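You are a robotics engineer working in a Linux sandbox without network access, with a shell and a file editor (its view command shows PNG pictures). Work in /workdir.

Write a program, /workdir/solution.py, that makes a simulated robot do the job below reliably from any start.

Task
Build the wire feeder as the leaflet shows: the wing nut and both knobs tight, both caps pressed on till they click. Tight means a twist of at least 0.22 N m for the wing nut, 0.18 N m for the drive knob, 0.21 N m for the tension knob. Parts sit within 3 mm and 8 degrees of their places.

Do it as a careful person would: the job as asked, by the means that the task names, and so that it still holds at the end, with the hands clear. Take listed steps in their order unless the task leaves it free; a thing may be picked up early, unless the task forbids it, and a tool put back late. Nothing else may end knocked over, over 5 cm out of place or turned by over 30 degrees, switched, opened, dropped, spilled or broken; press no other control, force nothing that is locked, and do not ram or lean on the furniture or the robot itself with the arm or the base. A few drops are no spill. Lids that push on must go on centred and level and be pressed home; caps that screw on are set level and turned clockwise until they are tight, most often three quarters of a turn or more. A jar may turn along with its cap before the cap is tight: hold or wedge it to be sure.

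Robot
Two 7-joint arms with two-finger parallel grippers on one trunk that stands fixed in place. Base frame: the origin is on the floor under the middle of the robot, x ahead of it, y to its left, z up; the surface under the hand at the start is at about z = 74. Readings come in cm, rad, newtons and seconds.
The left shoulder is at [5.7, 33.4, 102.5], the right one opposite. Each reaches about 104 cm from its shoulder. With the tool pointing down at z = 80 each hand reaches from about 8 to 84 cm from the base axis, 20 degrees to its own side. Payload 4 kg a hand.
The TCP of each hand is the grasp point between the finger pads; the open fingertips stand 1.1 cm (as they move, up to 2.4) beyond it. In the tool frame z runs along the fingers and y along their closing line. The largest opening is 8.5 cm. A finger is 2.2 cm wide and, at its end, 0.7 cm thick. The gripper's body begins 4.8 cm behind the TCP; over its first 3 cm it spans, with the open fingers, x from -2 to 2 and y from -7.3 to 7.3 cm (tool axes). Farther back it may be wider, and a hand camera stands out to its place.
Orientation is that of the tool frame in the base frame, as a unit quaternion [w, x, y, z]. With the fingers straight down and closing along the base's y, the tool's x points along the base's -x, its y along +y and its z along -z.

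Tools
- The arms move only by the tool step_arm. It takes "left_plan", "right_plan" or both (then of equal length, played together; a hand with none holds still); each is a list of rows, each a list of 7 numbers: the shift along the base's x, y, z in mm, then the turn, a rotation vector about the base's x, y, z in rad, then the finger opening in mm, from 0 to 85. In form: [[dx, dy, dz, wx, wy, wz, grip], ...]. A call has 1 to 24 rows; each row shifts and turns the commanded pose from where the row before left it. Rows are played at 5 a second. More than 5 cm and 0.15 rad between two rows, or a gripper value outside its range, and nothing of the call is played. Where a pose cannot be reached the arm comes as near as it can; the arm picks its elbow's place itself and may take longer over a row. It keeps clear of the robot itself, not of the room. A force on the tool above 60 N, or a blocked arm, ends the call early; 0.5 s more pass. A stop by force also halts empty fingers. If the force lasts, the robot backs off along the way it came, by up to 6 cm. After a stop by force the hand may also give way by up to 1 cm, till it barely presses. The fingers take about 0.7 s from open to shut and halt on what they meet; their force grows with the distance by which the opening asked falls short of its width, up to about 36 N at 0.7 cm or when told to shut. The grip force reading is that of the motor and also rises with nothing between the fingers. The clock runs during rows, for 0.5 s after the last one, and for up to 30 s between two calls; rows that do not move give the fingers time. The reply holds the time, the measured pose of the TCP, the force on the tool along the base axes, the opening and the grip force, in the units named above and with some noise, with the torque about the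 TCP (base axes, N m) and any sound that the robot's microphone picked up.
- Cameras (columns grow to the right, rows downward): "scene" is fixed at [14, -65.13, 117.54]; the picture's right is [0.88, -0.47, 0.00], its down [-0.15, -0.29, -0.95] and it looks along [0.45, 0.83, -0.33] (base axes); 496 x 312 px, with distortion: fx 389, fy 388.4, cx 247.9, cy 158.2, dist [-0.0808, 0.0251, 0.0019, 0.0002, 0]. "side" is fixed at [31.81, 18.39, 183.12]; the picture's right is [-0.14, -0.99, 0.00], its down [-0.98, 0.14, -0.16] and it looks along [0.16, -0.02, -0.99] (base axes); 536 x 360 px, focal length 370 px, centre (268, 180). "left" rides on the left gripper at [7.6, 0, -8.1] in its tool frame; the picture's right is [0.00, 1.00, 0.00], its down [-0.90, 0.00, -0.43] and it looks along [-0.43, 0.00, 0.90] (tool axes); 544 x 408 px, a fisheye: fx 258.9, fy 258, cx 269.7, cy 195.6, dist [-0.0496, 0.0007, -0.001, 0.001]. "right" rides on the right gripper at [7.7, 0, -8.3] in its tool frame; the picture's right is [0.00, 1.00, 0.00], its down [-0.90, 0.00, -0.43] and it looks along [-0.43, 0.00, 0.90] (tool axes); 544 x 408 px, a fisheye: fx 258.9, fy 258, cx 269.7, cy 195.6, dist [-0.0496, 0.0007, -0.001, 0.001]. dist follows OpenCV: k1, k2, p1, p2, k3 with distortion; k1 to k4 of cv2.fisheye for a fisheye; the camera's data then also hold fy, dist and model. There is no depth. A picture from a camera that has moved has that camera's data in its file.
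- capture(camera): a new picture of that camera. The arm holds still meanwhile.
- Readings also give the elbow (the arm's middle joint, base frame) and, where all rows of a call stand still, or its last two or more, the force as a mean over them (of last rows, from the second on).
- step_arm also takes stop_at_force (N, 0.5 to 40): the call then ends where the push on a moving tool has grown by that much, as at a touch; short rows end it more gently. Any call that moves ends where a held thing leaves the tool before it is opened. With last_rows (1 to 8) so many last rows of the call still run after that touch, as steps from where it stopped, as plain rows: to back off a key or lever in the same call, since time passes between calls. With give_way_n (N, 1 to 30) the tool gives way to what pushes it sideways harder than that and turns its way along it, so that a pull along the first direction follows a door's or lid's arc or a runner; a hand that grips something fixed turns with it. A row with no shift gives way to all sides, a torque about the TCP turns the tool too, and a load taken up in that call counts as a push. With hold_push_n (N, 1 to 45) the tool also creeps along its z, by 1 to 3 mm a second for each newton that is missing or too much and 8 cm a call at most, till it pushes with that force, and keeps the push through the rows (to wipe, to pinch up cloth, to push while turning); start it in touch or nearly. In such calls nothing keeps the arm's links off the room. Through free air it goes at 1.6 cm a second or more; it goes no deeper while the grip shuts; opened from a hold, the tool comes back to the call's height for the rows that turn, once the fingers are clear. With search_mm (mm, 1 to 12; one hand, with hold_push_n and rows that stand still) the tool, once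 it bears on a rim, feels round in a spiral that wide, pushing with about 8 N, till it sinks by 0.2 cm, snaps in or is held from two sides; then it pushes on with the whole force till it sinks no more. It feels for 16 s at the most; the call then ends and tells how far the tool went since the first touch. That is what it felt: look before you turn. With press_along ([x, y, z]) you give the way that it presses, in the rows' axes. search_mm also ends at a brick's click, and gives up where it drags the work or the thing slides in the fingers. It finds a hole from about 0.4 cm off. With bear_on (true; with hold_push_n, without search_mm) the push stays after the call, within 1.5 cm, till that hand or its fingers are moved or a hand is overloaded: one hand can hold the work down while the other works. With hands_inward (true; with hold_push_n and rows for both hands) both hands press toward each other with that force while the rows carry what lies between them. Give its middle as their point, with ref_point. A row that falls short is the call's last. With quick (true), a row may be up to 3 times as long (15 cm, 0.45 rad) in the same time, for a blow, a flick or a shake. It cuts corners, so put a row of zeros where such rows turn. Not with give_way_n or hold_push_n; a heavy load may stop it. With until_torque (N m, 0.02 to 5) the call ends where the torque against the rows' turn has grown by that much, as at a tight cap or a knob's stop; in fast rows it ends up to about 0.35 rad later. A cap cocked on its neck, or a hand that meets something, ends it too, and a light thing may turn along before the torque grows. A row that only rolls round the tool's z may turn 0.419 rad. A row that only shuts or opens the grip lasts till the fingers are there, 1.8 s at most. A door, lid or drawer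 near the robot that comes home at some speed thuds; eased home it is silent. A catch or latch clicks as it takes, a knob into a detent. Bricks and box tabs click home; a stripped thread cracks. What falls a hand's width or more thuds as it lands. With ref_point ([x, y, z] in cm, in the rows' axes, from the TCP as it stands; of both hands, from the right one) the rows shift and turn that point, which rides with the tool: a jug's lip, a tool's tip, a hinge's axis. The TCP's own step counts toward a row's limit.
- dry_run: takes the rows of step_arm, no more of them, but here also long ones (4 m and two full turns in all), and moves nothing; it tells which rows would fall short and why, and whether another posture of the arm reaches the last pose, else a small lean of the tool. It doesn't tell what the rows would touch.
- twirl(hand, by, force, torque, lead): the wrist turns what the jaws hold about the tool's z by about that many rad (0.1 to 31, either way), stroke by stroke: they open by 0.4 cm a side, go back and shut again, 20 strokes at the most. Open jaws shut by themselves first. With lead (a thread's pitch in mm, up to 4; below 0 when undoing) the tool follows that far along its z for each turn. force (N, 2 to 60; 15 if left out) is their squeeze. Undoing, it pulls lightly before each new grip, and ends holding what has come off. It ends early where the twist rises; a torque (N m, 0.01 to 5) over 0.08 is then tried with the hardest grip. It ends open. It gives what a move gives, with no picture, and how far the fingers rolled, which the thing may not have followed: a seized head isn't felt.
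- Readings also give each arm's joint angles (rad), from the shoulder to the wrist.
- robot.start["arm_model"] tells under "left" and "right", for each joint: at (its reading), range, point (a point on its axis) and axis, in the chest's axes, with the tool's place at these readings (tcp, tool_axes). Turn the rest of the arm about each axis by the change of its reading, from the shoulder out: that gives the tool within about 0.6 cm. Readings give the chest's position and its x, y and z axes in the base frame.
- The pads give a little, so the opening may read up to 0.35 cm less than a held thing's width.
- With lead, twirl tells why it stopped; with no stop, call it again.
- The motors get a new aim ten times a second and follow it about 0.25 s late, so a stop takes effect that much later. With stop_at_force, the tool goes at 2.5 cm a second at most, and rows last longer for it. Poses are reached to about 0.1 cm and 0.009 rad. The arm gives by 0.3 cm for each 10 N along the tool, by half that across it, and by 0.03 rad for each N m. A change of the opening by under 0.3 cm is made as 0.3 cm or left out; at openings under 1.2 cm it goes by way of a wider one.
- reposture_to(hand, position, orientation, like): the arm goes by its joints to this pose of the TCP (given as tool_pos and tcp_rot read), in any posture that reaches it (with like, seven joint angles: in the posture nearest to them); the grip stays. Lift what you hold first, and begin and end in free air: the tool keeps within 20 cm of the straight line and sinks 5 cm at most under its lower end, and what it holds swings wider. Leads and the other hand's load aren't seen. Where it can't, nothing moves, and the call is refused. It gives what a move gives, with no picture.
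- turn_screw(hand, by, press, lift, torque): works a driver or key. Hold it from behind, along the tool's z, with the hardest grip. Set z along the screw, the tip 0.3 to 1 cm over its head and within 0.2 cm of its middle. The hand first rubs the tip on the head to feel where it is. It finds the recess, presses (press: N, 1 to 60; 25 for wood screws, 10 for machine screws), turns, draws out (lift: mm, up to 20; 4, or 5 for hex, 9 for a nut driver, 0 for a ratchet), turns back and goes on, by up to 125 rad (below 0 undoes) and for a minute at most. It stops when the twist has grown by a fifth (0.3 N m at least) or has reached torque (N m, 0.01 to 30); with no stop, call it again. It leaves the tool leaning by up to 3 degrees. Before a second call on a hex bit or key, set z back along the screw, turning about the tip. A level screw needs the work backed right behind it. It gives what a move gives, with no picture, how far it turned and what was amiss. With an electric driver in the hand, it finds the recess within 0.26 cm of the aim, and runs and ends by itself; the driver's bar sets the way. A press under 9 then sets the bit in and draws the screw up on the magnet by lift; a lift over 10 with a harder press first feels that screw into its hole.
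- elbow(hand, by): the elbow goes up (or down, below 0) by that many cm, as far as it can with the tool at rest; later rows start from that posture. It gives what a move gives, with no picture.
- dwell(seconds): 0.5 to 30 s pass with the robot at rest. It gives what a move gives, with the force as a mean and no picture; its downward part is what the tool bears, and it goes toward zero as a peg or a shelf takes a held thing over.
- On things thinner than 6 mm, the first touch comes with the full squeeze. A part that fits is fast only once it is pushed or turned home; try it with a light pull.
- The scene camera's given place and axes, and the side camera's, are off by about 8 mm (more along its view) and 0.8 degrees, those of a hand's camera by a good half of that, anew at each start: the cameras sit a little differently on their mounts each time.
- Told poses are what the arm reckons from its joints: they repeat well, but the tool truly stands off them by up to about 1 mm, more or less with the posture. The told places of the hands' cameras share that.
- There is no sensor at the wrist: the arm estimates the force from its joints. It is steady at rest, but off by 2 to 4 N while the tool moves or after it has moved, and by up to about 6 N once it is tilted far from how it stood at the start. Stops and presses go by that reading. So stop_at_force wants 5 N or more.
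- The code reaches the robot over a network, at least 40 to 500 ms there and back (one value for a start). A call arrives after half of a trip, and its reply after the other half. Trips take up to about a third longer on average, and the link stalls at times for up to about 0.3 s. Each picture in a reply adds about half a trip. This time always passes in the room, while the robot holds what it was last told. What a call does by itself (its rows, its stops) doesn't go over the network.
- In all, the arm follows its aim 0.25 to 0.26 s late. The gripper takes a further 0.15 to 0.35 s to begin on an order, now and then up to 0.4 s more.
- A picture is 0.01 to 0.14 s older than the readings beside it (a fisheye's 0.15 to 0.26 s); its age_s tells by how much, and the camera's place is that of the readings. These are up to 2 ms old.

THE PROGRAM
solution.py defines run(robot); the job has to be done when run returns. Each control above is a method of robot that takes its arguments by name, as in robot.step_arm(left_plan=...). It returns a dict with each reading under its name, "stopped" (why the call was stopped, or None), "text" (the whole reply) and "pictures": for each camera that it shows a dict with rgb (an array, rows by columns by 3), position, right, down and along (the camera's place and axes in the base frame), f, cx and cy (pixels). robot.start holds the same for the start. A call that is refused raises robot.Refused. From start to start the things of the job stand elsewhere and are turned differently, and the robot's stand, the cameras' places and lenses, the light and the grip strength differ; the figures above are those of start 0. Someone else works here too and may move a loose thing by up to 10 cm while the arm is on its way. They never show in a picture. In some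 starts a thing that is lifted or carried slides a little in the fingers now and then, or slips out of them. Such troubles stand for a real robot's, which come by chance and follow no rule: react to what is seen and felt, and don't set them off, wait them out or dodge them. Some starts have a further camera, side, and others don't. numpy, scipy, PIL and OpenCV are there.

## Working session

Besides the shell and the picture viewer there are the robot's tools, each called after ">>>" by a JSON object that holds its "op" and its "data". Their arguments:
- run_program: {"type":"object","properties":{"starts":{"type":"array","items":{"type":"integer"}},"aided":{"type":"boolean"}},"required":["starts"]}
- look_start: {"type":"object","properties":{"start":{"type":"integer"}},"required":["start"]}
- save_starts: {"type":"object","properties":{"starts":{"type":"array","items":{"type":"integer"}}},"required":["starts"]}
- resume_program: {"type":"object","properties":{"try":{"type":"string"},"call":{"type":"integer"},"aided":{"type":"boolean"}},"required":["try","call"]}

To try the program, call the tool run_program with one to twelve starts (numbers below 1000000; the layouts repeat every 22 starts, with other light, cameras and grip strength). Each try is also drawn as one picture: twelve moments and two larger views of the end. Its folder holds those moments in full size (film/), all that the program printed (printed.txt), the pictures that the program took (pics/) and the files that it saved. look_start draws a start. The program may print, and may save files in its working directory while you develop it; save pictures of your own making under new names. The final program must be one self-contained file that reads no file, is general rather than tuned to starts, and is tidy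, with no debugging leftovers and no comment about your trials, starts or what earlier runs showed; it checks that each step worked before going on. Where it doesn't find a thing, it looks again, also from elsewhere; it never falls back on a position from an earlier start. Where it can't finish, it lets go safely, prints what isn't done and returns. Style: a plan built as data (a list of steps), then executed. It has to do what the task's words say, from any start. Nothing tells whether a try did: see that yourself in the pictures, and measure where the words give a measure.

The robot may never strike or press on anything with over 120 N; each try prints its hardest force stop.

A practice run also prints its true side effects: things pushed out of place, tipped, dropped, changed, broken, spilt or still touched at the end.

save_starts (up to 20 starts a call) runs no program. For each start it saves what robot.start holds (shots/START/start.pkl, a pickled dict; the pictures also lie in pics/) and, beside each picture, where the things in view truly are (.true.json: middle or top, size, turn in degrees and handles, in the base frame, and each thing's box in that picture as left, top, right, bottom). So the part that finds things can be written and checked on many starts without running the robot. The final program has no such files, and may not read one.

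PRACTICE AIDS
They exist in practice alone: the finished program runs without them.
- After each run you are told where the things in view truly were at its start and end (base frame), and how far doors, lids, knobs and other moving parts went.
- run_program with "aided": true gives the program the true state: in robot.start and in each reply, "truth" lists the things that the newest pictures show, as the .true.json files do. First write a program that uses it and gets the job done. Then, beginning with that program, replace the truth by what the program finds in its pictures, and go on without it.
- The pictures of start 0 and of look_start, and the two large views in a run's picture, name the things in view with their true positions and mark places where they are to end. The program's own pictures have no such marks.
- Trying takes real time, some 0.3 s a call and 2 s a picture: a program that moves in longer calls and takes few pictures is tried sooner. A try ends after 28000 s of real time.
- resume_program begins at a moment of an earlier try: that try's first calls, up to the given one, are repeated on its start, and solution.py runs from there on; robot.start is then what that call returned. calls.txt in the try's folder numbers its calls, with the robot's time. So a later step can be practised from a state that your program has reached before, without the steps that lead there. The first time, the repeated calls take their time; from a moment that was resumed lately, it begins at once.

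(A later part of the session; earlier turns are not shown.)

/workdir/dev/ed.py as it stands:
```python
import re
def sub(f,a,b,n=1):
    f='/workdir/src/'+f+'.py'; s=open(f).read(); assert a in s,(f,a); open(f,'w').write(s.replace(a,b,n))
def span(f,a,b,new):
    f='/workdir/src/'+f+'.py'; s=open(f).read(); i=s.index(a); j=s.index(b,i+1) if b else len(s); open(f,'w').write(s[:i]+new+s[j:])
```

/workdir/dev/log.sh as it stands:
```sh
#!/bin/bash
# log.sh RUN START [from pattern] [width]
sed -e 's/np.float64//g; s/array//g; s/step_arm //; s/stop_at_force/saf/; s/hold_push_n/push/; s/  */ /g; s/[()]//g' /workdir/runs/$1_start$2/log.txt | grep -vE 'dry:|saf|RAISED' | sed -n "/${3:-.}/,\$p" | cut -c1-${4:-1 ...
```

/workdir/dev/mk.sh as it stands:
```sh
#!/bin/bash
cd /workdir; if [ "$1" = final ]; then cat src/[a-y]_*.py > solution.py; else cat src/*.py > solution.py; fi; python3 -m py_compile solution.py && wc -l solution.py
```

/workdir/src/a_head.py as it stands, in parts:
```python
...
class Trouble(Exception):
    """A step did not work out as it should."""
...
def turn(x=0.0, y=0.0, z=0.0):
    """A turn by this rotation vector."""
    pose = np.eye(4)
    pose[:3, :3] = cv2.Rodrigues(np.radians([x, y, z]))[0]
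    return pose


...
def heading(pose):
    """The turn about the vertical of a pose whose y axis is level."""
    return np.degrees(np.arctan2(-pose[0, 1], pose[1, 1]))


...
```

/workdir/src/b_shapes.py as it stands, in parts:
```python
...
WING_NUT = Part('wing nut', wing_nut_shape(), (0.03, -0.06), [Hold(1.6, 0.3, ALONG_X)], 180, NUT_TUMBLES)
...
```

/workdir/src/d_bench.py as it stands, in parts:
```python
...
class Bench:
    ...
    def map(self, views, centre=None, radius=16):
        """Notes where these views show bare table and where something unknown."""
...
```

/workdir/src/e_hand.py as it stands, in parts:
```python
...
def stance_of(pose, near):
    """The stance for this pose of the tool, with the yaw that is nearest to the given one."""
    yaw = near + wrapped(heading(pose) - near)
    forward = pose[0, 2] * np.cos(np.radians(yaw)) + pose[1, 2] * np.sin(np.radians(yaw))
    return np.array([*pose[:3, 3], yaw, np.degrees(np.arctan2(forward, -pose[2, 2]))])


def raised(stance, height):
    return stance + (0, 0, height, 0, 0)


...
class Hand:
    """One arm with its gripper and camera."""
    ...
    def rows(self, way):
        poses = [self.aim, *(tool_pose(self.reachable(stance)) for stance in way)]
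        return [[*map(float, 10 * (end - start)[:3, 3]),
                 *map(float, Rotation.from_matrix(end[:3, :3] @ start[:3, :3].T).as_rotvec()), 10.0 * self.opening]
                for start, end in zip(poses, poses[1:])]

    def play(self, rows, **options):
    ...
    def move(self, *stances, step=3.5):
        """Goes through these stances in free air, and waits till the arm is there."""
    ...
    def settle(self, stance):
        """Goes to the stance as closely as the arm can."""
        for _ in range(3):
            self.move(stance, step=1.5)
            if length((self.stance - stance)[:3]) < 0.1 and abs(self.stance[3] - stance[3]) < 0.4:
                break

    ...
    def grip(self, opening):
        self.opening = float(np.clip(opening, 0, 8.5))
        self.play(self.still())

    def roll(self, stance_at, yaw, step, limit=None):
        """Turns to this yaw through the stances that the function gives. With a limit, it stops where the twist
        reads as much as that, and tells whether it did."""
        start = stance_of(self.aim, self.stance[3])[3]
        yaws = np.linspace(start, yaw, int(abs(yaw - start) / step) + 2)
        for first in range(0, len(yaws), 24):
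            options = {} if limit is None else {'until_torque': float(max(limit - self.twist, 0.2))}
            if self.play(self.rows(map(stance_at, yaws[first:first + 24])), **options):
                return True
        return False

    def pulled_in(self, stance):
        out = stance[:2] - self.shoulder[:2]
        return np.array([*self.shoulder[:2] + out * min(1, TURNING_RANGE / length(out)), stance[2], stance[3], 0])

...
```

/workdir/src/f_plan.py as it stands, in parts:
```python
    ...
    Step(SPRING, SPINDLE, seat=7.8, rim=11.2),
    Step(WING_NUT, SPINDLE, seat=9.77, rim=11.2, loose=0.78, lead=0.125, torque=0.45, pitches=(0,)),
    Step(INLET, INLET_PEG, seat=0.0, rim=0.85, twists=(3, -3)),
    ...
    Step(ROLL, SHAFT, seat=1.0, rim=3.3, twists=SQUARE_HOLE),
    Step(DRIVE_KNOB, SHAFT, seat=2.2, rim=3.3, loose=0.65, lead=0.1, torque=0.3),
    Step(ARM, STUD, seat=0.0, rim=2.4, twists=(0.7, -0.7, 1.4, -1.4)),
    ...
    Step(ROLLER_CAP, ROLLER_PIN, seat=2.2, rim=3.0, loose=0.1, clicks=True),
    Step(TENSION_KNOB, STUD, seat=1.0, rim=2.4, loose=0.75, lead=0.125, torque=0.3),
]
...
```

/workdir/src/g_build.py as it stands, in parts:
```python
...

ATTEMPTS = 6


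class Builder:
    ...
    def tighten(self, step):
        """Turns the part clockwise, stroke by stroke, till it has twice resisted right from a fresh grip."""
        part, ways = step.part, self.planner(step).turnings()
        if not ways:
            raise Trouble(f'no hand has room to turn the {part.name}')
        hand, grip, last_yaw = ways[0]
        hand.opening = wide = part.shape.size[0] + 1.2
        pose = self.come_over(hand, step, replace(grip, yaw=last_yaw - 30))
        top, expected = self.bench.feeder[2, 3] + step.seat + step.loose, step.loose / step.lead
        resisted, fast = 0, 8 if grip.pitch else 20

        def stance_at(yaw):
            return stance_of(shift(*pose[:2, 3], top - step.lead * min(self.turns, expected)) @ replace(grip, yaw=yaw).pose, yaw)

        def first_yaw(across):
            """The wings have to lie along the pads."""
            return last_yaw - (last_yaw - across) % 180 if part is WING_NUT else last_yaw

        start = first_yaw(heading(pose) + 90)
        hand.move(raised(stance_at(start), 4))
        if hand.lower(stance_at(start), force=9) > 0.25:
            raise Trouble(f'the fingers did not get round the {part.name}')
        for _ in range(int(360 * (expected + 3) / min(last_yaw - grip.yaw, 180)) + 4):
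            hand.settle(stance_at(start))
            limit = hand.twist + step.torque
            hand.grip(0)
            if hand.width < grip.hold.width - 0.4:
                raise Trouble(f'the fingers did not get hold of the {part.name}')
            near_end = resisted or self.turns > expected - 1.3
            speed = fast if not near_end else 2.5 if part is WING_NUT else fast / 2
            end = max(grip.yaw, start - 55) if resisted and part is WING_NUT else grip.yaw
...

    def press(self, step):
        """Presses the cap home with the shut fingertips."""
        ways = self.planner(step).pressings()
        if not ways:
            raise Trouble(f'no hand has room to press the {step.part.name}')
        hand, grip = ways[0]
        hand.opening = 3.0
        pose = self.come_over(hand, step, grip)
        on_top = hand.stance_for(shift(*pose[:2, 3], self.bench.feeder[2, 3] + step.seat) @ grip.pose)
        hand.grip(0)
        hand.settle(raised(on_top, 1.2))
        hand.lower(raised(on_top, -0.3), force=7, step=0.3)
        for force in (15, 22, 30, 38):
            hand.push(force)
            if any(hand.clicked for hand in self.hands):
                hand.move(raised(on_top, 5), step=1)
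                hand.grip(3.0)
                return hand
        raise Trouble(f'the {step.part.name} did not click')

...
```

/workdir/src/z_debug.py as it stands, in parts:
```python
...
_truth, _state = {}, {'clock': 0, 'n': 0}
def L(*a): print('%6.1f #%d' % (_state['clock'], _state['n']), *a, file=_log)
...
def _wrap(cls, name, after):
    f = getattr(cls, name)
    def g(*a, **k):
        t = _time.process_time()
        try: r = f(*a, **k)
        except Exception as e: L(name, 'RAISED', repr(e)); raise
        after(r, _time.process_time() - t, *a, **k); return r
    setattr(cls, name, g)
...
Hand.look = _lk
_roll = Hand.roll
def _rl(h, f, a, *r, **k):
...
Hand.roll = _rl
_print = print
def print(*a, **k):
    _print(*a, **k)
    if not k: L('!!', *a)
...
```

```bash
cd /workdir; for s in 1 16; do dev/log.sh 025 $s 'WING NUT' 120 | grep -E 'roll |tightened|turnings' | cut -d' ' -f3- ; echo; done | head -150
```

```text
#163 turnings ['left', 0, np.int6430, np.int64250]
#171 roll 180 to 30 False 1.68 Tz 0.06 lim 0.49 turns 0.0 [57.0, 21.5, 90.3], 30.0
#177 roll 210 to 30 False 1.68 Tz 0.10 lim 0.43 turns 0.4 [57.0, 21.5, 90.3], -150.0
#183 roll 209 to 30 False 1.68 Tz 0.07 lim 0.58 turns 0.9 [57.0, 21.5, 90.2], 31.0
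#189 roll 209 to 30 False 1.68 Tz 0.10 lim 0.36 turns 1.4 [57.0, 21.5, 90.1], -148.0
#195 roll 210 to 30 False 1.68 Tz -0.01 lim 0.38 turns 1.9 [57.0, 21.5, 90.1], 33.0
#201 roll 209 to 30 False 1.68 Tz 0.10 lim 0.54 turns 2.4 [57.0, 21.5, 90.0], -145.0
#207 roll 210 to 30 False 1.68 Tz 0.02 lim 0.48 turns 2.9 [57.0, 21.5, 90.0], 37.0
#213 roll 209 to 30 False 1.55 Tz -0.03 lim 0.47 turns 3.4 [57.0, 21.5, 89.9], -129.0
#219 roll 210 to 30 False 1.55 Tz 0.01 lim 0.36 turns 3.9 [57.0, 21.5, 89.8], 52.0
#225 roll 210 to 30 False 1.55 Tz -0.09 lim 0.44 turns 4.4 [57.0, 21.5, 89.8], -128.0
#231 roll 209 to 30 False 1.55 Tz -0.02 lim 0.44 turns 4.9 [57.0, 21.5, 89.7], 53.0
#240 roll 210 to 30 False 1.55 Tz 0.08 lim 0.44 turns 5.4 [57.0, 21.5, 89.6], -127.0
#247 roll 209 to 104 True 1.6 Tz 0.03 lim 0.32 turns 5.9 [57.0, 21.5, 89.6], 128.0
#253 roll 119 to 82 True 1.55 Tz -0.06 lim 0.36 turns 6.2 [57.0, 21.5, 89.6], 105.0
#260 roll 97 to 60 True 1.6 Tz 0.21 lim 0.53 turns 6.3 [57.0, 21.5, 89.6], 86.0
#262 tightened 6.42 TRUE [57.0, 21.5, 89.6] yaw 86.0 tilt 0
#353 turnings ['left', 0, np.int6430, np.int64250, 'right', 0, np.int64-250, np.int64-30]
#361 roll 250 to 30 False 2.52 Tz -0.07 lim 0.34 turns 0.0 [55.5, 7.0, 82.9], 75.0
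#367 roll 250 to 30 False 2.55 Tz 0.01 lim 0.45 turns 0.6 [55.5, 7.0, 82.8], -145.0
#373 roll 250 to 30 False 2.55 Tz 0.03 lim 0.38 turns 1.2 [55.5, 7.0, 82.8], -5.0
#379 roll 250 to 30 False 2.52 Tz 0.00 lim 0.36 turns 1.8 [55.5, 7.0, 82.7], 135.0
#385 roll 250 to 30 False 2.55 Tz 0.12 lim 0.43 turns 2.4 [55.5, 7.0, 82.7], -85.0
#391 roll 250 to 30 False 2.55 Tz 0.01 lim 0.46 turns 3.1 [55.5, 7.0, 82.6], 55.0
#397 roll 250 to 30 False 2.52 Tz -0.06 lim 0.24 turns 3.7 [55.5, 7.0, 82.5], -165.0
#403 roll 250 to 30 False 2.55 Tz -0.07 lim 0.34 turns 4.3 [55.5, 7.0, 82.5], -25.0
#409 roll 250 to 30 False 2.6 Tz 0.05 lim 0.41 turns 4.9 [55.5, 7.0, 82.4], 116.0
#415 roll 250 to 248 True 2.52 Tz 0.00 lim 0.33 turns 5.5 [55.5, 7.0, 82.4], 114.0
#421 roll 250 to 30 False 2.52 Tz 0.06 lim 0.34 turns 5.5 [55.5, 7.0, 82.4], -106.0
#427 roll 250 to 246 True 2.52 Tz -0.11 lim 0.30 turns 6.1 [55.5, 7.0, 82.4], -101.0
#433 roll 250 to 231 True 2.52 Tz -0.25 lim 0.36 turns 6.1 [55.5, 7.0, 82.4], -115.0
#435 roll 231 to 172 False 2.52 Tz 0.32 lim 0.00 turns 6.2 [55.5, 7.0, 82.4], -142.0
#442 roll 250 to 249 True 2.6 Tz -0.17 lim 0.44 turns 6.2 [55.5, 7.0, 82.4], -142.0
#444 roll 249 to 190 False 2.6 Tz 0.40 lim 0.00 turns 6.2 [55.5, 7.0, 82.4], -143.0
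#446 tightened 6.18 TRUE [55.5, 7.0, 82.4] yaw -143.0 tilt 0
turnings ['left', 0, np.int6430, np.int64250, 'right', 0, np.int64-250, np.int64-30]
roll 250 to 30 False 3.15 Tz 0.08 lim 0.44 turns 0.0 [61.8, 2.5, 82.0], -57.0
roll 250 to 30 False 3.15 Tz -0.09 lim 0.23 turns 0.6 [61.8, 2.5, 81.9], 82.0
roll 250 to 30 False 3.12 Tz 0.08 lim 0.27 turns 1.2 [61.8, 2.5, 81.8], -138.0
roll 250 to 30 False 3.2 Tz 0.12 lim 0.28 turns 1.8 [61.8, 2.5, 81.7], 2.0
roll 250 to 30 False 3.15 Tz -0.04 lim 0.23 turns 2.4 [61.8, 2.5, 81.7], 141.0
roll 250 to 29 False 3.12 Tz 0.10 lim 0.29 turns 3.1 [61.8, 2.5, 81.6], -79.0
roll 250 to 30 False 3.2 Tz 0.10 lim 0.37 turns 3.7 [61.8, 2.5, 81.5], 61.0
roll 250 to 30 False 3.12 Tz 0.13 lim 0.24 turns 4.3 [61.8, 2.5, 81.4], -160.0
roll 250 to 30 False 3.12 Tz -0.01 lim 0.29 turns 4.9 [61.8, 2.5, 81.4], -20.0
roll 250 to 30 False 3.08 Tz 0.09 lim 0.32 turns 5.5 [61.8, 2.5, 81.3], 134.0
roll 250 to 63 True 3.15 Tz -0.10 lim 0.21 turns 6.1 [61.8, 2.5, 81.3], 97.0
roll 251 to 249 True 3.2 Tz -0.10 lim 0.30 turns 6.6 [61.8, 2.5, 81.3], 99.0
roll 249 to 190 False 3.2 Tz 0.48 lim 0.00 turns 6.6 [61.8, 2.5, 81.3], 99.0
roll 250 to 30 False 3.15 Tz 0.38 lim 0.31 turns 6.6 [61.8, 2.5, 81.3], 99.0
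roll 250 to 30 True 3.15 Tz 0.13 lim 0.34 turns 7.2 [61.8, 2.5, 81.3], 99.0
roll 250 to 250 True 3.2 Tz -0.24 lim 0.27 turns 7.9 [61.8, 2.5, 81.3], 99.0
roll 250 to 191 False 3.2 Tz 0.54 lim 0.00 turns 7.9 [61.8, 2.5, 81.3], 99.0
roll 250 to 248 True 3.2 Tz -0.50 lim 0.28 turns 7.9 [61.8, 2.5, 81.3], 99.0
roll 248 to 190 False 3.2 Tz 0.44 lim 0.00 turns 7.9 [61.8, 2.5, 81.3], 99.0
tightened 7.87 TRUE [61.8, 2.5, 81.3] yaw 99.0 tilt 0

#167 turnings ['left', 0, np.int6430, np.int64250]
#175 roll 180 to 30 False 1.67 Tz 0.09 lim 0.50 turns 0.0 [67.0, 16.5, 90.3], 33.0
#181 roll 210 to 29 False 1.67 Tz -0.05 lim 0.63 turns 0.4 [67.0, 16.5, 90.3], -147.0
#187 roll 209 to 30 False 1.67 Tz 0.05 lim 0.30 turns 0.9 [67.0, 16.5, 90.2], 34.0
#193 roll 209 to 30 False 1.67 Tz -0.14 lim 0.35 turns 1.4 [67.0, 16.5, 90.1], -146.0
#199 roll 209 to 30 False 1.67 Tz 0.03 lim 0.34 turns 1.9 [67.0, 16.5, 90.1], 35.0
#205 roll 210 to 30 False 1.67 Tz -0.02 lim 0.28 turns 2.4 [67.0, 16.5, 90.0], -144.0
#211 roll 210 to 29 False 1.67 Tz 0.01 lim 0.47 turns 2.9 [67.0, 16.5, 90.0], 37.0
#217 roll 209 to 30 False 1.67 Tz 0.12 lim 0.43 turns 3.4 [67.0, 16.5, 89.9], -141.0
#223 roll 210 to 30 False 1.6 Tz 0.03 lim 0.55 turns 3.9 [67.0, 16.5, 89.8], 50.0
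#229 roll 210 to 30 False 1.56 Tz 0.01 lim 0.53 turns 4.4 [67.0, 16.5, 89.8], -129.0
#235 roll 210 to 29 False 1.56 Tz -0.12 lim 0.45 turns 4.9 [67.0, 16.5, 89.7], 52.0
#244 roll 209 to 30 False 1.56 Tz 0.10 lim 0.48 turns 5.4 [67.0, 16.5, 89.6], -127.0
#250 roll 210 to 189 True 1.56 Tz 0.03 lim 0.20 turns 5.9 [67.0, 16.5, 89.6], -148.0
#257 roll 204 to 150 False 1.56 Tz 0.05 lim 0.55 turns 6.0 [67.0, 16.5, 89.6], 172.0
#264 roll 150 to 47 True 1.6 Tz -0.11 lim 0.60 turns 6.1 [67.0, 16.5, 89.6], 74.0
#270 roll 243 to 227 True 1.6 Tz 0.10 lim 0.50 turns 6.4 [67.0, 16.5, 89.6], 73.0
#276 roll 242 to 190 False 1.88 Tz 1.42 lim 0.62 turns 6.5 [67.0, 16.5, 89.6], 44.0
#282 roll 189 to 185 True 2.17 Tz 1.12 lim 0.58 turns 6.6 [67.0, 16.5, 89.6], 44.0
#291 roll 199 to 144 False 2.6 Tz 0.46 lim 0.43 turns 6.6 [66.4, 16.5, 89.8], 44.0
#297 roll 145 to 144 True 3.59 Tz -0.16 lim 0.27 turns 6.8 [67.0, 16.5, 89.6], 44.0
#304 roll 160 to 105 False 3.33 Tz -0.08 lim 0.44 turns 6.8 [67.0, 16.5, 89.6], 44.0
#311 roll 105 to 32 True 1.6 Tz 0.29 lim 0.59 turns 6.9 [67.0, 16.5, 89.6], 58.0
#315 turnings ['left', 0, np.int6430, np.int64250]
#324 roll 240 to 211 True 1.6 Tz -0.05 lim 0.46 turns 7.1 [67.0, 16.5, 89.6], 58.0
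#330 roll 227 to 173 False 2.68 Tz 1.19 lim 0.49 turns 7.2 [67.0, 16.5, 89.6], 44.0
#336 roll 174 to 177 True 2.28 Tz 0.66 lim 0.39 turns 7.3 [67.0, 16.5, 89.6], 44.0
#345 roll 193 to 137 False 2.56 Tz 0.28 lim 0.37 turns 7.3 [66.2, 16.5, 89.9], 44.0
#352 roll 137 to 80 True 1.6 Tz -0.02 lim 0.38 turns 7.5 [66.9, 16.5, 89.6], 60.0
#358 roll 94 to 40 False 1.6 Tz 0.19 lim 0.47 turns 7.6 [66.9, 16.5, 89.6], 64.0
#364 roll 220 to 218 True 1.6 Tz 0.11 lim 0.28 turns 7.8 [66.9, 16.5, 89.6], 64.0
#370 roll 233 to 219 True 1.6 Tz 0.02 lim 0.28 turns 7.8 [66.9, 16.5, 89.6], 64.0
#376 roll 235 to 216 True 1.6 Tz 0.26 lim 0.40 turns 7.8 [66.9, 16.5, 89.6], 63.0
#378 tightened 7.89 TRUE [66.9, 16.5, 89.6] yaw 63.0 tilt 0
!! the drive roll slipped out of the fingers
found drive roll [ 44.46, -20.62, 74.6 ], 0 TRUE [44.4, -20.7, 74.6] yaw -167.0 tilt 0
turnings ['left', 0, np.int6430, np.int64250, 'right', 0, np.int64-250, np.int64-30]
roll 250 to 30 False 2.53 Tz 0.13 lim 0.15 turns 0.0 [65.3, 2.0, 82.9], -103.0
roll 250 to 30 False 2.56 Tz 0.10 lim 0.41 turns 0.6 [65.3, 2.0, 82.8], 37.0
roll 250 to 134 True 2.6 Tz -0.01 lim 0.54 turns 1.2 [65.3, 2.0, 82.8], -79.0
roll 250 to 30 False 2.6 Tz -0.19 lim 0.25 turns 1.5 [65.3, 2.0, 82.8], 61.0
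roll 250 to 30 False 2.56 Tz 0.13 lim 0.33 turns 2.2 [65.3, 2.0, 82.7], -160.0
roll 250 to 30 False 2.56 Tz -0.16 lim 0.24 turns 2.8 [65.3, 2.0, 82.6], -19.0
roll 250 to 196 True 2.6 Tz -0.04 lim 0.09 turns 3.4 [65.3, 2.0, 82.6], -73.0
roll 250 to 30 False 2.56 Tz -0.04 lim 0.34 turns 3.5 [65.3, 2.0, 82.6], 67.0
roll 250 to 30 False 2.6 Tz 0.08 lim 0.33 turns 4.1 [65.3, 2.0, 82.5], -153.0
roll 250 to 30 False 2.53 Tz -0.06 lim 0.22 turns 4.8 [65.3, 2.0, 82.4], -14.0
roll 250 to 30 False 2.56 Tz 0.07 lim 0.30 turns 5.4 [65.3, 2.0, 82.4], 126.0
roll 250 to 212 True 2.6 Tz -0.14 lim 0.24 turns 6.0 [65.3, 2.0, 82.4], 88.0
roll 250 to 30 False 2.56 Tz 0.26 lim 0.28 turns 6.1 [65.3, 2.0, 82.4], 39.0
roll 250 to 231 True 2.53 Tz 0.02 lim 0.37 turns 6.7 [65.3, 2.0, 82.4], 39.0
roll 250 to 198 True 2.56 Tz -0.39 lim 0.52 turns 6.7 [65.3, 2.0, 82.4], 38.0
roll 250 to 230 True 2.53 Tz -0.18 lim 0.50 turns 6.9 [65.3, 2.0, 82.4], 38.0
roll 230 to 171 False 2.53 Tz 0.40 lim 0.00 turns 6.9 [65.3, 2.0, 82.4], 36.0
roll 250 to 250 True 2.6 Tz -0.05 lim 0.11 turns 6.9 [65.3, 2.0, 82.4], 37.0
roll 250 to 191 False 2.56 Tz 0.49 lim 0.00 turns 6.9 [65.3, 2.0, 82.4], 35.0
tightened 6.94 TRUE [65.3, 2.0, 82.4] yaw 35.0 tilt 0
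turnings ['right', -10, np.int64-230, np.int64-80, 'left', -10, np.int64100, np.int64200]
roll -80 to -230 False 3.12 Tz -0.01 lim 0.20 turns 0.0 [71.7, -2.5, 82.0], 88.0
roll -80 to -230 False 3.12 Tz -0.04 lim 0.15 turns 0.4 [71.7, -2.5, 81.9], -63.0
roll -80 to -132 True 3.12 Tz 0.02 lim 0.23 turns 0.8 [71.7, -2.5, 81.9], -115.0
roll -80 to -230 False 3.15 Tz -0.08 lim 0.30 turns 1.0 [71.7, -2.5, 81.9], 94.0
roll -80 to -230 False 3.15 Tz -0.05 lim 0.28 turns 1.4 [71.7, -2.5, 81.8], -56.0
roll -80 to -231 False 3.15 Tz -0.01 lim 0.27 turns 1.8 [71.7, -2.5, 81.8], 153.0
roll -80 to -230 False 3.15 Tz -0.08 lim 0.36 turns 2.2 [71.7, -2.5, 81.7], 3.0
roll -80 to -230 False 3.15 Tz -0.11 lim 0.29 turns 2.6 [71.7, -2.5, 81.7], -148.0
roll -80 to -230 False 3.15 Tz -0.07 lim 0.20 turns 3.1 [71.7, -2.5, 81.6], 62.0
roll -80 to -230 False 3.15 Tz 0.00 lim 0.28 turns 3.5 [71.7, -2.5, 81.6], -89.0
roll -80 to -230 False 3.15 Tz 0.00 lim 0.21 turns 3.9 [71.7, -2.5, 81.5], 121.0
roll -80 to -230 False 3.15 Tz -0.07 lim 0.23 turns 4.3 [71.7, -2.5, 81.5], -30.0
roll -80 to -230 False 3.12 Tz -0.07 lim 0.14 turns 4.7 [71.7, -2.5, 81.4], 179.0
roll -80 to -230 False 3.12 Tz -0.06 lim 0.33 turns 5.1 [71.7, -2.5, 81.3], 28.0
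roll -80 to -230 False 3.12 Tz 0.00 lim 0.38 turns 5.6 [71.7, -2.5, 81.3], -122.0
roll -80 to -96 True 3.12 Tz -0.03 lim 0.33 turns 6.0 [71.7, -2.5, 81.3], -138.0
roll -80 to -229 False 3.08 Tz 0.56 lim 0.23 turns 6.0 [71.7, -2.5, 81.3], 177.0
roll -80 to -80 True 3.12 Tz -0.04 lim 0.29 turns 6.4 [71.7, -2.5, 81.3], 177.0
roll -80 to -80 True 3.12 Tz -0.07 lim 0.28 turns 6.4 [71.7, -2.5, 81.3], 177.0
roll -80 to -139 False 3.08 Tz -0.01 lim 0.00 turns 6.4 [71.7, -2.5, 81.3], 177.0
roll -80 to -80 True 3.12 Tz 0.00 lim 0.22 turns 6.4 [71.7, -2.5, 81.3], 177.0
roll -80 to -139 False 3.08 Tz 0.56 lim 0.00 turns 6.4 [71.7, -2.5, 81.3], 177.0
tightened 6.44 TRUE [71.7, -2.5, 81.3] yaw 177.0 tilt 0
```

```bash
cd /workdir; grep -n "mean" runs/025_start1/all.txt | head -5; awk '{print}' runs/025_start1/all.txt | sed -n '160,176p' | cut -c1-230; sed -n '1,400p' runs/025_start1/calls.txt 2>/dev/null | sed -n '160,165p' | cut -c1-200; ls runs/025_start1 | head
```

```text
 382.0 #215 step_arm {} [ 0.    0.   -0.63  0.    0.    3.2 ] 11 [56.97, 21.68, 91.57] F [-0.6, -0.5, -0.5] T [0.02, -0.16, -0.02] w 4.75 0.0
 382.9 #216 step_arm {} [ 0.    0.    0.    0.    0.   -0.07] 1 [56.94, 21.8, 91.58] F [0.4, -0.5, -0.2] T [0.03, 0.06, -0.09] w 4.75 0.1
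 384.2 #217 step_arm {} [0. 0. 0. 0. 0. 0.] 1 [56.97, 21.56, 91.57] F [0.9, -1.8, 0.5] T [-0.28, -0.17, -0.11] w 1.55 41.4
 387.1 #218 step_arm {'until_torque': 0.47} [-0.04 -0.26 -0.12 -0.    0.   -3.13] 10 [56.91, 21.57, 91.41] F [1.2, -1.9, 0.1] T [-0.14, -0.04, 0.01] w 1.55 41.8
 388.6 #220 step_arm {} [0. 0. 0. 0. 0. 0.] 1 [56.9, 21.78, 91.5] F [0.5, 0.0, -0.6] T [-0.04, -0.07, -0.07] w 4.75 0.1
 391.6 #221 step_arm {} [ 0.    0.   -0.62  0.    0.    3.21] 11 [56.94, 21.57, 91.47] F [-1.0, 0.6, -1.6] T [-0.21, -0.14, 0.01] w 4.75 0.0
 392.4 #222 step_arm {} [ 0.    0.    0.    0.    0.   -0.07] 1 [56.87, 21.75, 91.44] F [1.4, 0.7, 0.6] T [-0.18, 0.2, -0.01] w 4.75 0.1
 394.2 #223 step_arm {} [0. 0. 0. 0. 0. 0.] 1 [56.96, 21.56, 91.49] F [2.2, -1.8, -0.6] T [-0.15, 0.02, 0.05] w 1.55 41.5
 397.3 #224 step_arm {'until_torque': 0.39} [ 0.17 -0.11  0.11 -0.    0.   -3.14] 11 [56.93, 21.55, 91.31] F [0.5, -2.0, -4.1] T [-0.29, 0.04, -0.09] w 1.55 41.9
 399.2 #226 step_arm {} [0. 0. 0. 0. 0. 0.] 1 [56.94, 21.55, 91.32] F [0.0, 1.2, 0.2] T [-0.23, -0.01, -0.11] w 4.75 0.2
 402.4 #227 step_arm {} [ 0.    0.   -0.63  0.   -0.    3.2 ] 11 [56.96, 21.68, 91.47] F [-0.5, -0.1, 0.6] T [-0.08, -0.07, -0.08] w 4.75 0.0
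 403.2 #228 step_arm {} [ 0.    0.    0.    0.    0.   -0.07] 1 [56.94, 21.68, 91.42] F [0.2, 1.0, 1.0] T [-0.2, 0.05, -0.01] w 4.75 0.0
 404.6 #229 step_arm {} [0. 0. 0. 0. 0. 0.] 1 [57.02, 21.58, 91.44] F [3.2, -1.4, 0.2] T [-0.19, 0.13, 0.11] w 1.55 41.6
 407.5 #230 step_arm {'until_torque': 0.33} [-0.04  0.1  -0.01  0.   -0.   -3.13] 10 [56.89, 21.53, 91.29] F [-1.6, -3.7, -1.3] T [-0.04, -0.09, -0.02] w 1.55 41.5
 408.9 #232 step_arm {} [0. 0. 0. 0. 0. 0.] 1 [56.96, 21.75, 91.41] F [-0.8, 0.9, 0.1] T [-0.19, -0.32, -0.08] w 4.75 0.1
 412.3 #233 step_arm {} [ 0.    0.   -0.62 -0.   -0.    3.21] 11 [56.91, 21.71, 91.36] F [-1.1, 1.2, -0.4] T [-0.25, -0.26, 0.13] w 4.75 0.1
 413.1 #234 step_arm {} [ 0.    0.    0.    0.    0.   -0.07] 1 [56.91, 21.7, 91.38] F [0.5, 0.2, -0.6] T [-0.3, 0.07, -0.01] w 4.75 0.0
160 285.2 s step_arm
161 286.8 s step_arm
162 288.3 s step_arm
163 290.1 s step_arm
164 292.3 s step_arm
165 292.4 s capture
all.txt
calls.txt
film
film.png
log.txt
pics
printed.txt
solution.py
views.pkl
```

```bash
cd /workdir; cat > solution.py <<'E'
import numpy as np
def run(robot):
    z=[0,0,0,0,0,0,85]
    for n in (1,2,3,5,8):
        t=[robot.step_arm(left_plan=[z]*n)['left_wrist_torque'][2] for _ in range(14)]
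        print('still',n,np.round(np.mean(t),3),np.round(np.std(t),3))
    for n in (0,2,3,5):
        t=[robot.step_arm(left_plan=[[0,0,0,0,0,-0.07*(-1)**n,85]]+[z]*n)['left_wrist_torque'][2] for _ in range(14)]
        print('turn+still',n,np.round(np.mean(t),3),np.round(np.std(t),3))
    for s in (0.5,1,2):
        t=[robot.dwell(seconds=s)['left_wrist_torque'][2] for _ in range(14)]
        print('dwell',s,np.round(np.mean(t),3),np.round(np.std(t),3))
E
```

```text
(no output)
```

>>> {"op": "run_program", "data": {"starts": [0], "aided": true}}

```text
start 0: the program ran to its end; ended at 243 s after 168 calls; force stops 0; side effects: none; picture: runs/026_start0/film.png
truly, at the start (base frame, cm): brake disc middle [40.3, 30.3, 74.5], turned -179.0 degrees; small wire spool middle [56.2, 44.1, 76.9], turned -16.0 degrees; spool washer middle [69.3, 25.9, 74.5], turned -46.0 degrees; brake spring middle [46.9, 13.7, 75.0], turned 3.0 degrees; inlet guide middle [67.0, -16.9, 75.3], turned -168.0 degrees; outlet guide middle [48.8, -5.3, 75.3], turned -91.0 degrees; shaft spacer middle [44.7, 5.2, 74.5], turned 1.0 degrees; drive roll middle [52.6, -12.9, 74.6], turned 166.0 degrees; pressure arm middle [75.1, 13.4, 75.5], turned 118.0 degrees; pressure roller middle [63.0, -10.1, 74.6], turned 114.0 degrees; wing nut middle [66.9, 37.9, 74.8], turned 132.0 degrees; drive knob middle [69.9, -10.5, 75.4], turned 75.0 degrees; roller cap middle [71.2, 1.2, 74.7], turned -7.0 degrees; pivot cap middle [34.8, -2.1, 74.8], turned -73.0 degrees; tension knob middle [78.2, -13.6, 75.5], turned 135.0 degrees; feeder base middle [57.0, 14.0, 82.0], turned -90.0 degrees
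truly, at the end (base frame, cm): brake disc middle [40.3, 30.3, 74.5], turned -179.0 degrees; small wire spool middle [56.2, 44.1, 76.9], turned -16.0 degrees; spool washer middle [69.3, 25.9, 74.5], turned -46.0 degrees; brake spring middle [46.9, 13.7, 75.0], turned 3.0 degrees; inlet guide middle [67.0, -16.9, 75.3], turned -168.0 degrees; outlet guide middle [48.8, -5.3, 75.3], turned -91.0 degrees; shaft spacer middle [44.7, 5.2, 74.5], turned 1.0 degrees; drive roll middle [52.6, -12.9, 74.6], turned 166.0 degrees; pressure arm middle [75.1, 13.4, 75.5], turned 118.0 degrees; pressure roller middle [63.0, -10.1, 74.6], turned 114.0 degrees; wing nut middle [66.9, 37.9, 74.8], turned 132.0 degrees; drive knob middle [69.9, -10.5, 75.4], turned 75.0 degrees; roller cap middle [71.2, 1.2, 74.7], turned -7.0 degrees; pivot cap middle [34.8, -2.1, 74.8], turned -73.0 degrees; tension knob middle [78.2, -13.6, 75.5], turned 135.0 degrees; feeder base middle [57.0, 14.0, 82.0], turned -90.0 degrees
still 1 0.003 0.006
still 2 0.004 0.005
still 3 0.013 0.007
still 5 0.019 0.003
still 8 0.016 0.006
turn+still 0 0.078 0.051
turn+still 2 0.022 0.046
turn+still 3 0.086 0.044
turn+still 5 0.061 0.044
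dwell 0.5 0.075 0.005
dwell 1 0.076 0.005
dwell 2 0.092 0.006
```

```bash
cd /workdir; cat > /tmp/e.py <<'E'
exec(open('dev/ed.py').read())
span('e_hand','    def roll(self','    def pulled_in','''    def roll(self, stance_at, yaw, step, **options):
        """Turns to this yaw through the stances that the function gives; tells whether it was stopped."""
        start = stance_of(self.aim, self.stance[3])[3]
        return bool(self.play(self.rows(map(stance_at, np.linspace(start, yaw, int(abs(yaw - start) / step) + 2))), **options))

    def creep(self, stance_at, yaw, step, limit):
        """Turns clockwise toward this yaw with a pause after each step; tells whether the twist rose to the limit."""
        for goal in np.linspace(self.stance[3], yaw, int((self.stance[3] - yaw) / step) + 2)[1:]:
            if self.roll(stance_at, goal, 7.5) or self.twist > limit:
                return True
        return False

''')
span('g_build','        for _ in range(int(360 * (expected + 3)','    def press','''        for _ in range(int(360 * (expected + 3) / min(last_yaw - grip.yaw, 180)) + 10):
            hand.settle(stance_at(start))
            hand.grip(0)
            if hand.width < grip.hold.width - 0.4:
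                raise Trouble(f'the fingers did not get hold of the {part.name}')
            if resists or self.turns > expected - 1.2:
                resists = hand.creep(stance_at, grip.yaw, 4 if part is WING_NUT else 15, 2.1 * step.torque)
            else:
                resists = hand.roll(stance_at, grip.yaw, fast, until_torque=0.45)
            self.turns += (start - hand.stance[3]) / 360
            twist = hand.twist
            hand.grip(wide)
            twist -= hand.twist         # the reading's offset stays the same while the arm is at rest
            proofs = proofs + 1 if twist > step.torque * (1.4 if self.turns < expected + 2 else 1.1) else 0
            if proofs > 1 and self.turns > expected / 2:
                self.bench.fitted[part] = step.pose @ turn(z=hand.stance[3] + 90 + WING_LAG - heading(self.bench.feeder))
                hand.move(raised(hand.stance, 5), step=1)
                return hand
            start = first_yaw(hand.stance[3] + (WING_LAG / 2 if resists or proofs else 0))
            hand.roll(stance_at, start + 4, fast)
        raise Trouble(f'the {part.name} did not come tight')

''')
sub('g_build','resisted, fast = 0, 8 if grip.pitch else 20','resists, proofs, fast = False, 0, 8 if grip.pitch else 20')
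sub('g_build','till it has twice resisted right from a fresh grip','till it has twice borne well over the twist asked for')
sub('g_build','ATTEMPTS = 6\n','ATTEMPTS = 6\nWING_LAG = 27     # the wings trail the pads by this angle as the nut is turned\n')
sub('f_plan','lead=0.125, torque=0.45','lead=0.125, torque=0.22')
sub('f_plan','lead=0.1, torque=0.3','lead=0.1, torque=0.18')
sub('f_plan','lead=0.125, torque=0.3','lead=0.125, torque=0.21')
span('z_debug','_roll = Hand.roll','_print = print','''_creep = Hand.creep
def _cr(h, f, a, *r, **k):
    y = h.stance[3]; _state['tz'] = []; s = _creep(h, f, a, *r, **k)
    L('   creep %.0f to %.0f' % (y, h.stance[3]), s, h.width, ' '.join('%d' % round(100 * x) for x in _state['tz'][-24:]))
    _state['crept'] = h.twist
    return s
Hand.creep = _cr
_wrap(Hand, 'roll', lambda r, t, h, *a, **k: _state.setdefault('tz', []).append(h.twist))
_grip = Hand.grip
def _gr(h, o):
    _grip(h, o)
    if 'crept' in _state:
        loc = _sys._getframe(1).f_locals; tw = h.twist
        t = _truth and [t for t in h.robot.capture(camera=h.side)['truth'] if t['name'] == loc['part'].name]
        L('     twist %.2f' % (_state.pop('crept') - tw), 'turns %.2f' % loc['self'].turns, t and (t[0]['centre'], t[0]['yaw']))
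Hand.grip = _gr
''')
E
python3 /tmp/e.py; dev/mk.sh
```

```text
1699 solution.py
```

>>> {"op": "run_program", "data": {"starts": [0,2,3,4], "aided": true}}

```text
start 0: the program ran to its end; ended at 1472 s after 833 calls; force stops 0; side effects: none; picture: runs/027_start0/film.png
truly, at the start (base frame, cm): brake disc middle [40.3, 30.3, 74.5], turned -179.0 degrees; small wire spool middle [56.2, 44.1, 76.9], turned -16.0 degrees; spool washer middle [69.3, 25.9, 74.5], turned -46.0 degrees; brake spring middle [46.9, 13.7, 75.0], turned 3.0 degrees; inlet guide middle [67.0, -16.9, 75.3], turned -168.0 degrees; outlet guide middle [48.8, -5.3, 75.3], turned -91.0 degrees; shaft spacer middle [44.7, 5.2, 74.5], turned 1.0 degrees; drive roll middle [52.6, -12.9, 74.6], turned 166.0 degrees; pressure arm middle [75.1, 13.4, 75.5], turned 118.0 degrees; pressure roller middle [63.0, -10.1, 74.6], turned 114.0 degrees; wing nut middle [66.9, 37.9, 74.8], turned 132.0 degrees; drive knob middle [69.9, -10.5, 75.4], turned 75.0 degrees; roller cap middle [71.2, 1.2, 74.7], turned -7.0 degrees; pivot cap middle [34.8, -2.1, 74.8], turned -73.0 degrees; tension knob middle [78.2, -13.6, 75.5], turned 135.0 degrees; feeder base middle [57.0, 14.0, 82.0], turned -90.0 degrees
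truly, at the end (base frame, cm): brake disc middle [57.0, 21.5, 79.3], turned 161.0 degrees; small wire spool middle [57.0, 21.5, 82.7], turned -37.0 degrees; spool washer middle [57.0, 21.4, 86.1], turned -71.0 degrees; brake spring middle [57.0, 21.4, 87.6], turned -39.0 degrees; inlet guide middle [57.0, 11.9, 80.1], turned -90.0 degrees; outlet guide middle [57.0, 1.9, 80.1], turned -90.0 degrees; shaft spacer middle [55.4, 7.0, 79.3], turned -31.0 degrees; drive roll middle [55.4, 7.0, 80.4], turned 175.0 degrees; pressure arm middle [60.3, 6.9, 80.3], turned -90.0 degrees; pressure roller middle [58.6, 7.0, 80.4], turned 39.0 degrees; wing nut middle [57.0, 21.5, 89.6], turned 80.0 degrees; drive knob middle [55.4, 7.0, 82.4], turned 6.0 degrees; roller cap middle [81.5, 8.9, 74.7], turned 150.0 degrees; pivot cap middle [61.8, 11.2, 80.6], turned -57.0 degrees; tension knob middle [78.2, -13.6, 75.5], turned 135.0 degrees; magnet middle [47.5, 57.0, 75.7], turned -90.0 degrees
the outlet guide slipped out of the fingers
the pressure arm slipped out of the fingers
the roller cap slipped out of the fingers
the roller cap was not found
no way to take the roller cap was found
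no way to take the roller cap was found
no way to take the roller cap was found
no way to take the roller cap was found
Not done: roller cap, tension knob

start 2: the program ran to its end; ended at 1538 s after 766 calls; force stops 0; side effects: none; picture: runs/027_start2/film.png
truly, at the start (base frame, cm): brake disc middle [75.0, 30.1, 74.5], turned -166.0 degrees; small wire spool middle [49.9, 39.0, 76.9], turned 59.0 degrees; spool washer middle [74.4, 13.9, 74.5], turned -37.0 degrees; brake spring middle [68.0, 35.3, 75.0], turned 58.0 degrees; inlet guide middle [45.2, 4.4, 75.3], turned 118.0 degrees; outlet guide middle [59.3, -15.4, 75.3], turned -4.0 degrees; shaft spacer middle [44.7, -12.6, 74.5], turned 170.0 degrees; drive roll middle [74.3, -13.5, 74.6], turned 38.0 degrees; pressure arm middle [77.8, -0.6, 75.5], turned -21.0 degrees; pressure roller middle [73.9, 7.5, 74.6], turned 122.0 degrees; wing nut middle [43.5, 14.2, 74.8], turned -170.0 degrees; drive knob middle [60.9, -8.3, 75.4], turned 103.0 degrees; roller cap middle [69.4, -17.8, 74.7], turned 54.0 degrees; pivot cap middle [81.0, 14.7, 74.8], turned -39.0 degrees; tension knob middle [50.4, -3.4, 75.5], turned -77.0 degrees; short tube middle [59.3, -23.7, 75.2], turned 0.0 degrees
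truly, at the end (base frame, cm): brake disc middle [62.0, 21.5, 79.3], turned -168.0 degrees; small wire spool middle [62.0, 21.5, 82.7], turned 39.0 degrees; spool washer middle [62.1, 21.6, 86.1], turned -63.0 degrees; brake spring middle [62.0, 21.6, 87.6], turned 67.0 degrees; inlet guide middle [62.0, 11.9, 80.1], turned -90.0 degrees; outlet guide middle [62.0, 1.9, 80.1], turned -90.0 degrees; shaft spacer middle [60.5, 7.0, 79.3], turned 153.0 degrees; drive roll middle [60.5, 7.0, 80.4], turned 86.0 degrees; pressure arm middle [65.3, 6.8, 80.3], turned -90.0 degrees; pressure roller middle [63.6, 6.9, 80.4], turned -72.0 degrees; wing nut middle [62.0, 21.5, 89.6], turned 86.0 degrees; drive knob middle [60.5, 7.0, 82.4], turned 44.0 degrees; roller cap middle [63.6, 7.0, 81.8], turned 25.0 degrees; pivot cap middle [66.8, 11.2, 80.6], turned -55.0 degrees; tension knob middle [66.8, 2.5, 81.3], turned -122.0 degrees; magnet middle [52.5, 57.0, 75.7], turned -90.0 degrees

start 3: the program ran to its end; ended at 1775 s after 933 calls; force stops 0; side effects: none; picture: runs/027_start3/film.png
truly, at the start (base frame, cm): brake disc middle [57.1, 22.5, 74.5], turned 131.0 degrees; small wire spool middle [41.3, 10.0, 76.9], turned -36.0 degrees; spool washer middle [62.3, 15.1, 74.5], turned -116.0 degrees; brake spring middle [75.4, 14.5, 75.0], turned 55.0 degrees; inlet guide middle [46.5, -31.2, 75.3], turned 141.0 degrees; outlet guide middle [35.9, -15.5, 75.3], turned 67.0 degrees; shaft spacer middle [42.0, -8.2, 74.5], turned -165.0 degrees; drive roll middle [42.6, -21.9, 74.6], turned -99.0 degrees; pressure arm middle [87.6, -35.3, 75.5], turned 51.0 degrees; pressure roller middle [53.6, -25.7, 74.6], turned 145.0 degrees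; wing nut middle [62.3, -29.0, 74.8], turned -31.0 degrees; drive knob middle [73.8, -4.2, 75.4], turned -85.0 degrees; roller cap middle [70.4, 0.0, 74.7], turned 169.0 degrees; pivot cap middle [68.1, -23.5, 74.8], turned 88.0 degrees; tension knob middle [76.0, -17.4, 75.5], turned -21.0 degrees; feeder base middle [57.0, -6.0, 82.0], turned -90.0 degrees
truly, at the end (base frame, cm): brake disc middle [57.1, 1.5, 79.3], turned 103.0 degrees; small wire spool middle [57.0, 1.4, 82.7], turned -38.0 degrees; spool washer middle [57.0, 1.4, 86.1], turned -117.0 degrees; inlet guide middle [57.1, -8.1, 80.1], turned -90.0 degrees; outlet guide middle [57.0, -18.1, 80.1], turned -90.0 degrees; shaft spacer middle [55.5, -13.0, 79.3], turned -153.0 degrees; drive roll middle [55.5, -13.0, 80.4], turned -94.0 degrees; pressure arm middle [60.3, -13.2, 80.3], turned -90.0 degrees; pressure roller middle [58.6, -13.0, 80.4], turned 86.0 degrees; wing nut middle [57.0, 1.5, 89.6], turned -14.0 degrees; drive knob middle [55.5, -13.0, 82.4], turned -156.0 degrees; roller cap middle [58.7, -13.0, 81.8], turned 155.0 degrees; pivot cap middle [61.8, -8.8, 80.6], turned 74.0 degrees; tension knob middle [61.9, -17.5, 81.3], turned -70.0 degrees; magnet middle [47.5, 37.0, 75.7], turned -90.0 degrees; magnet middle [53.7, 37.0, 75.7], turned -90.0 degrees
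the spool is not where it was

start 4: the program ran to its end; ended at 277 s after 145 calls; force stops 0; side effects: none; picture: runs/027_start4/film.png
truly, at the start (base frame, cm): brake disc middle [83.9, 44.4, 74.5], turned 148.0 degrees; small wire spool middle [58.5, 40.2, 76.9], turned -67.0 degrees; spool washer middle [71.2, 35.9, 74.5], turned 108.0 degrees; brake spring middle [78.4, 22.7, 75.0], turned 40.0 degrees; inlet guide middle [39.9, -17.4, 75.3], turned -17.0 degrees; outlet guide middle [75.4, -15.1, 75.3], turned -19.0 degrees; shaft spacer middle [69.5, 22.5, 74.5], turned -31.0 degrees; drive roll middle [64.0, -9.1, 74.6], turned -30.0 degrees; pressure arm middle [69.7, 8.8, 75.5], turned -93.0 degrees; pressure roller middle [63.9, -20.4, 74.6], turned -171.0 degrees; wing nut middle [72.8, -0.7, 74.8], turned -85.0 degrees; drive knob middle [63.1, -3.5, 75.4], turned 117.0 degrees; roller cap middle [68.8, 29.6, 74.7], turned 92.0 degrees; pivot cap middle [46.4, -3.9, 74.8], turned -132.0 degrees; tension knob middle [44.2, 5.0, 75.5], turned 109.0 degrees; magnet middle [47.5, 57.0, 75.7], turned -90.0 degrees
truly, at the end (base frame, cm): brake disc middle [57.0, 21.6, 79.3], turned 87.0 degrees; small wire spool middle [57.1, 21.5, 82.7], turned -81.0 degrees; spool washer middle [57.1, 21.5, 86.1], turned 107.0 degrees; brake spring middle [56.9, 21.6, 87.6], turned 25.0 degrees; inlet guide middle [39.9, -17.4, 75.3], turned -17.0 degrees; outlet guide middle [75.4, -15.1, 75.3], turned -19.0 degrees; shaft spacer middle [69.5, 22.5, 74.5], turned -31.0 degrees; drive roll middle [64.0, -9.1, 74.6], turned -30.0 degrees; pressure arm middle [69.7, 8.8, 75.5], turned -93.0 degrees; pressure roller middle [63.9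, -20.4, 74.6], turned -171.0 degrees; wing nut middle [72.8, -0.7, 74.8], turned -85.0 degrees; drive knob middle [63.1, -3.5, 75.4], turned 117.0 degrees; roller cap middle [68.8, 29.6, 74.7], turned 92.0 degrees; pivot cap middle [46.4, -3.9, 74.8], turned -132.0 degrees; tension knob middle [44.2, 5.0, 75.5], turned 109.0 degrees; magnet middle [47.5, 57.0, 75.7], turned -90.0 degrees
no way to take the wing nut was found
no way to take the wing nut was found
no way to take the wing nut was found
no way to take the wing nut was found
no way to take the wing nut was found
no way to take the wing nut was found
Not done: wing nut, inlet guide, outlet guide, shaft spacer, drive roll, drive knob, pressure arm, pressure roller, pivot cap, roller cap, tension knob
```

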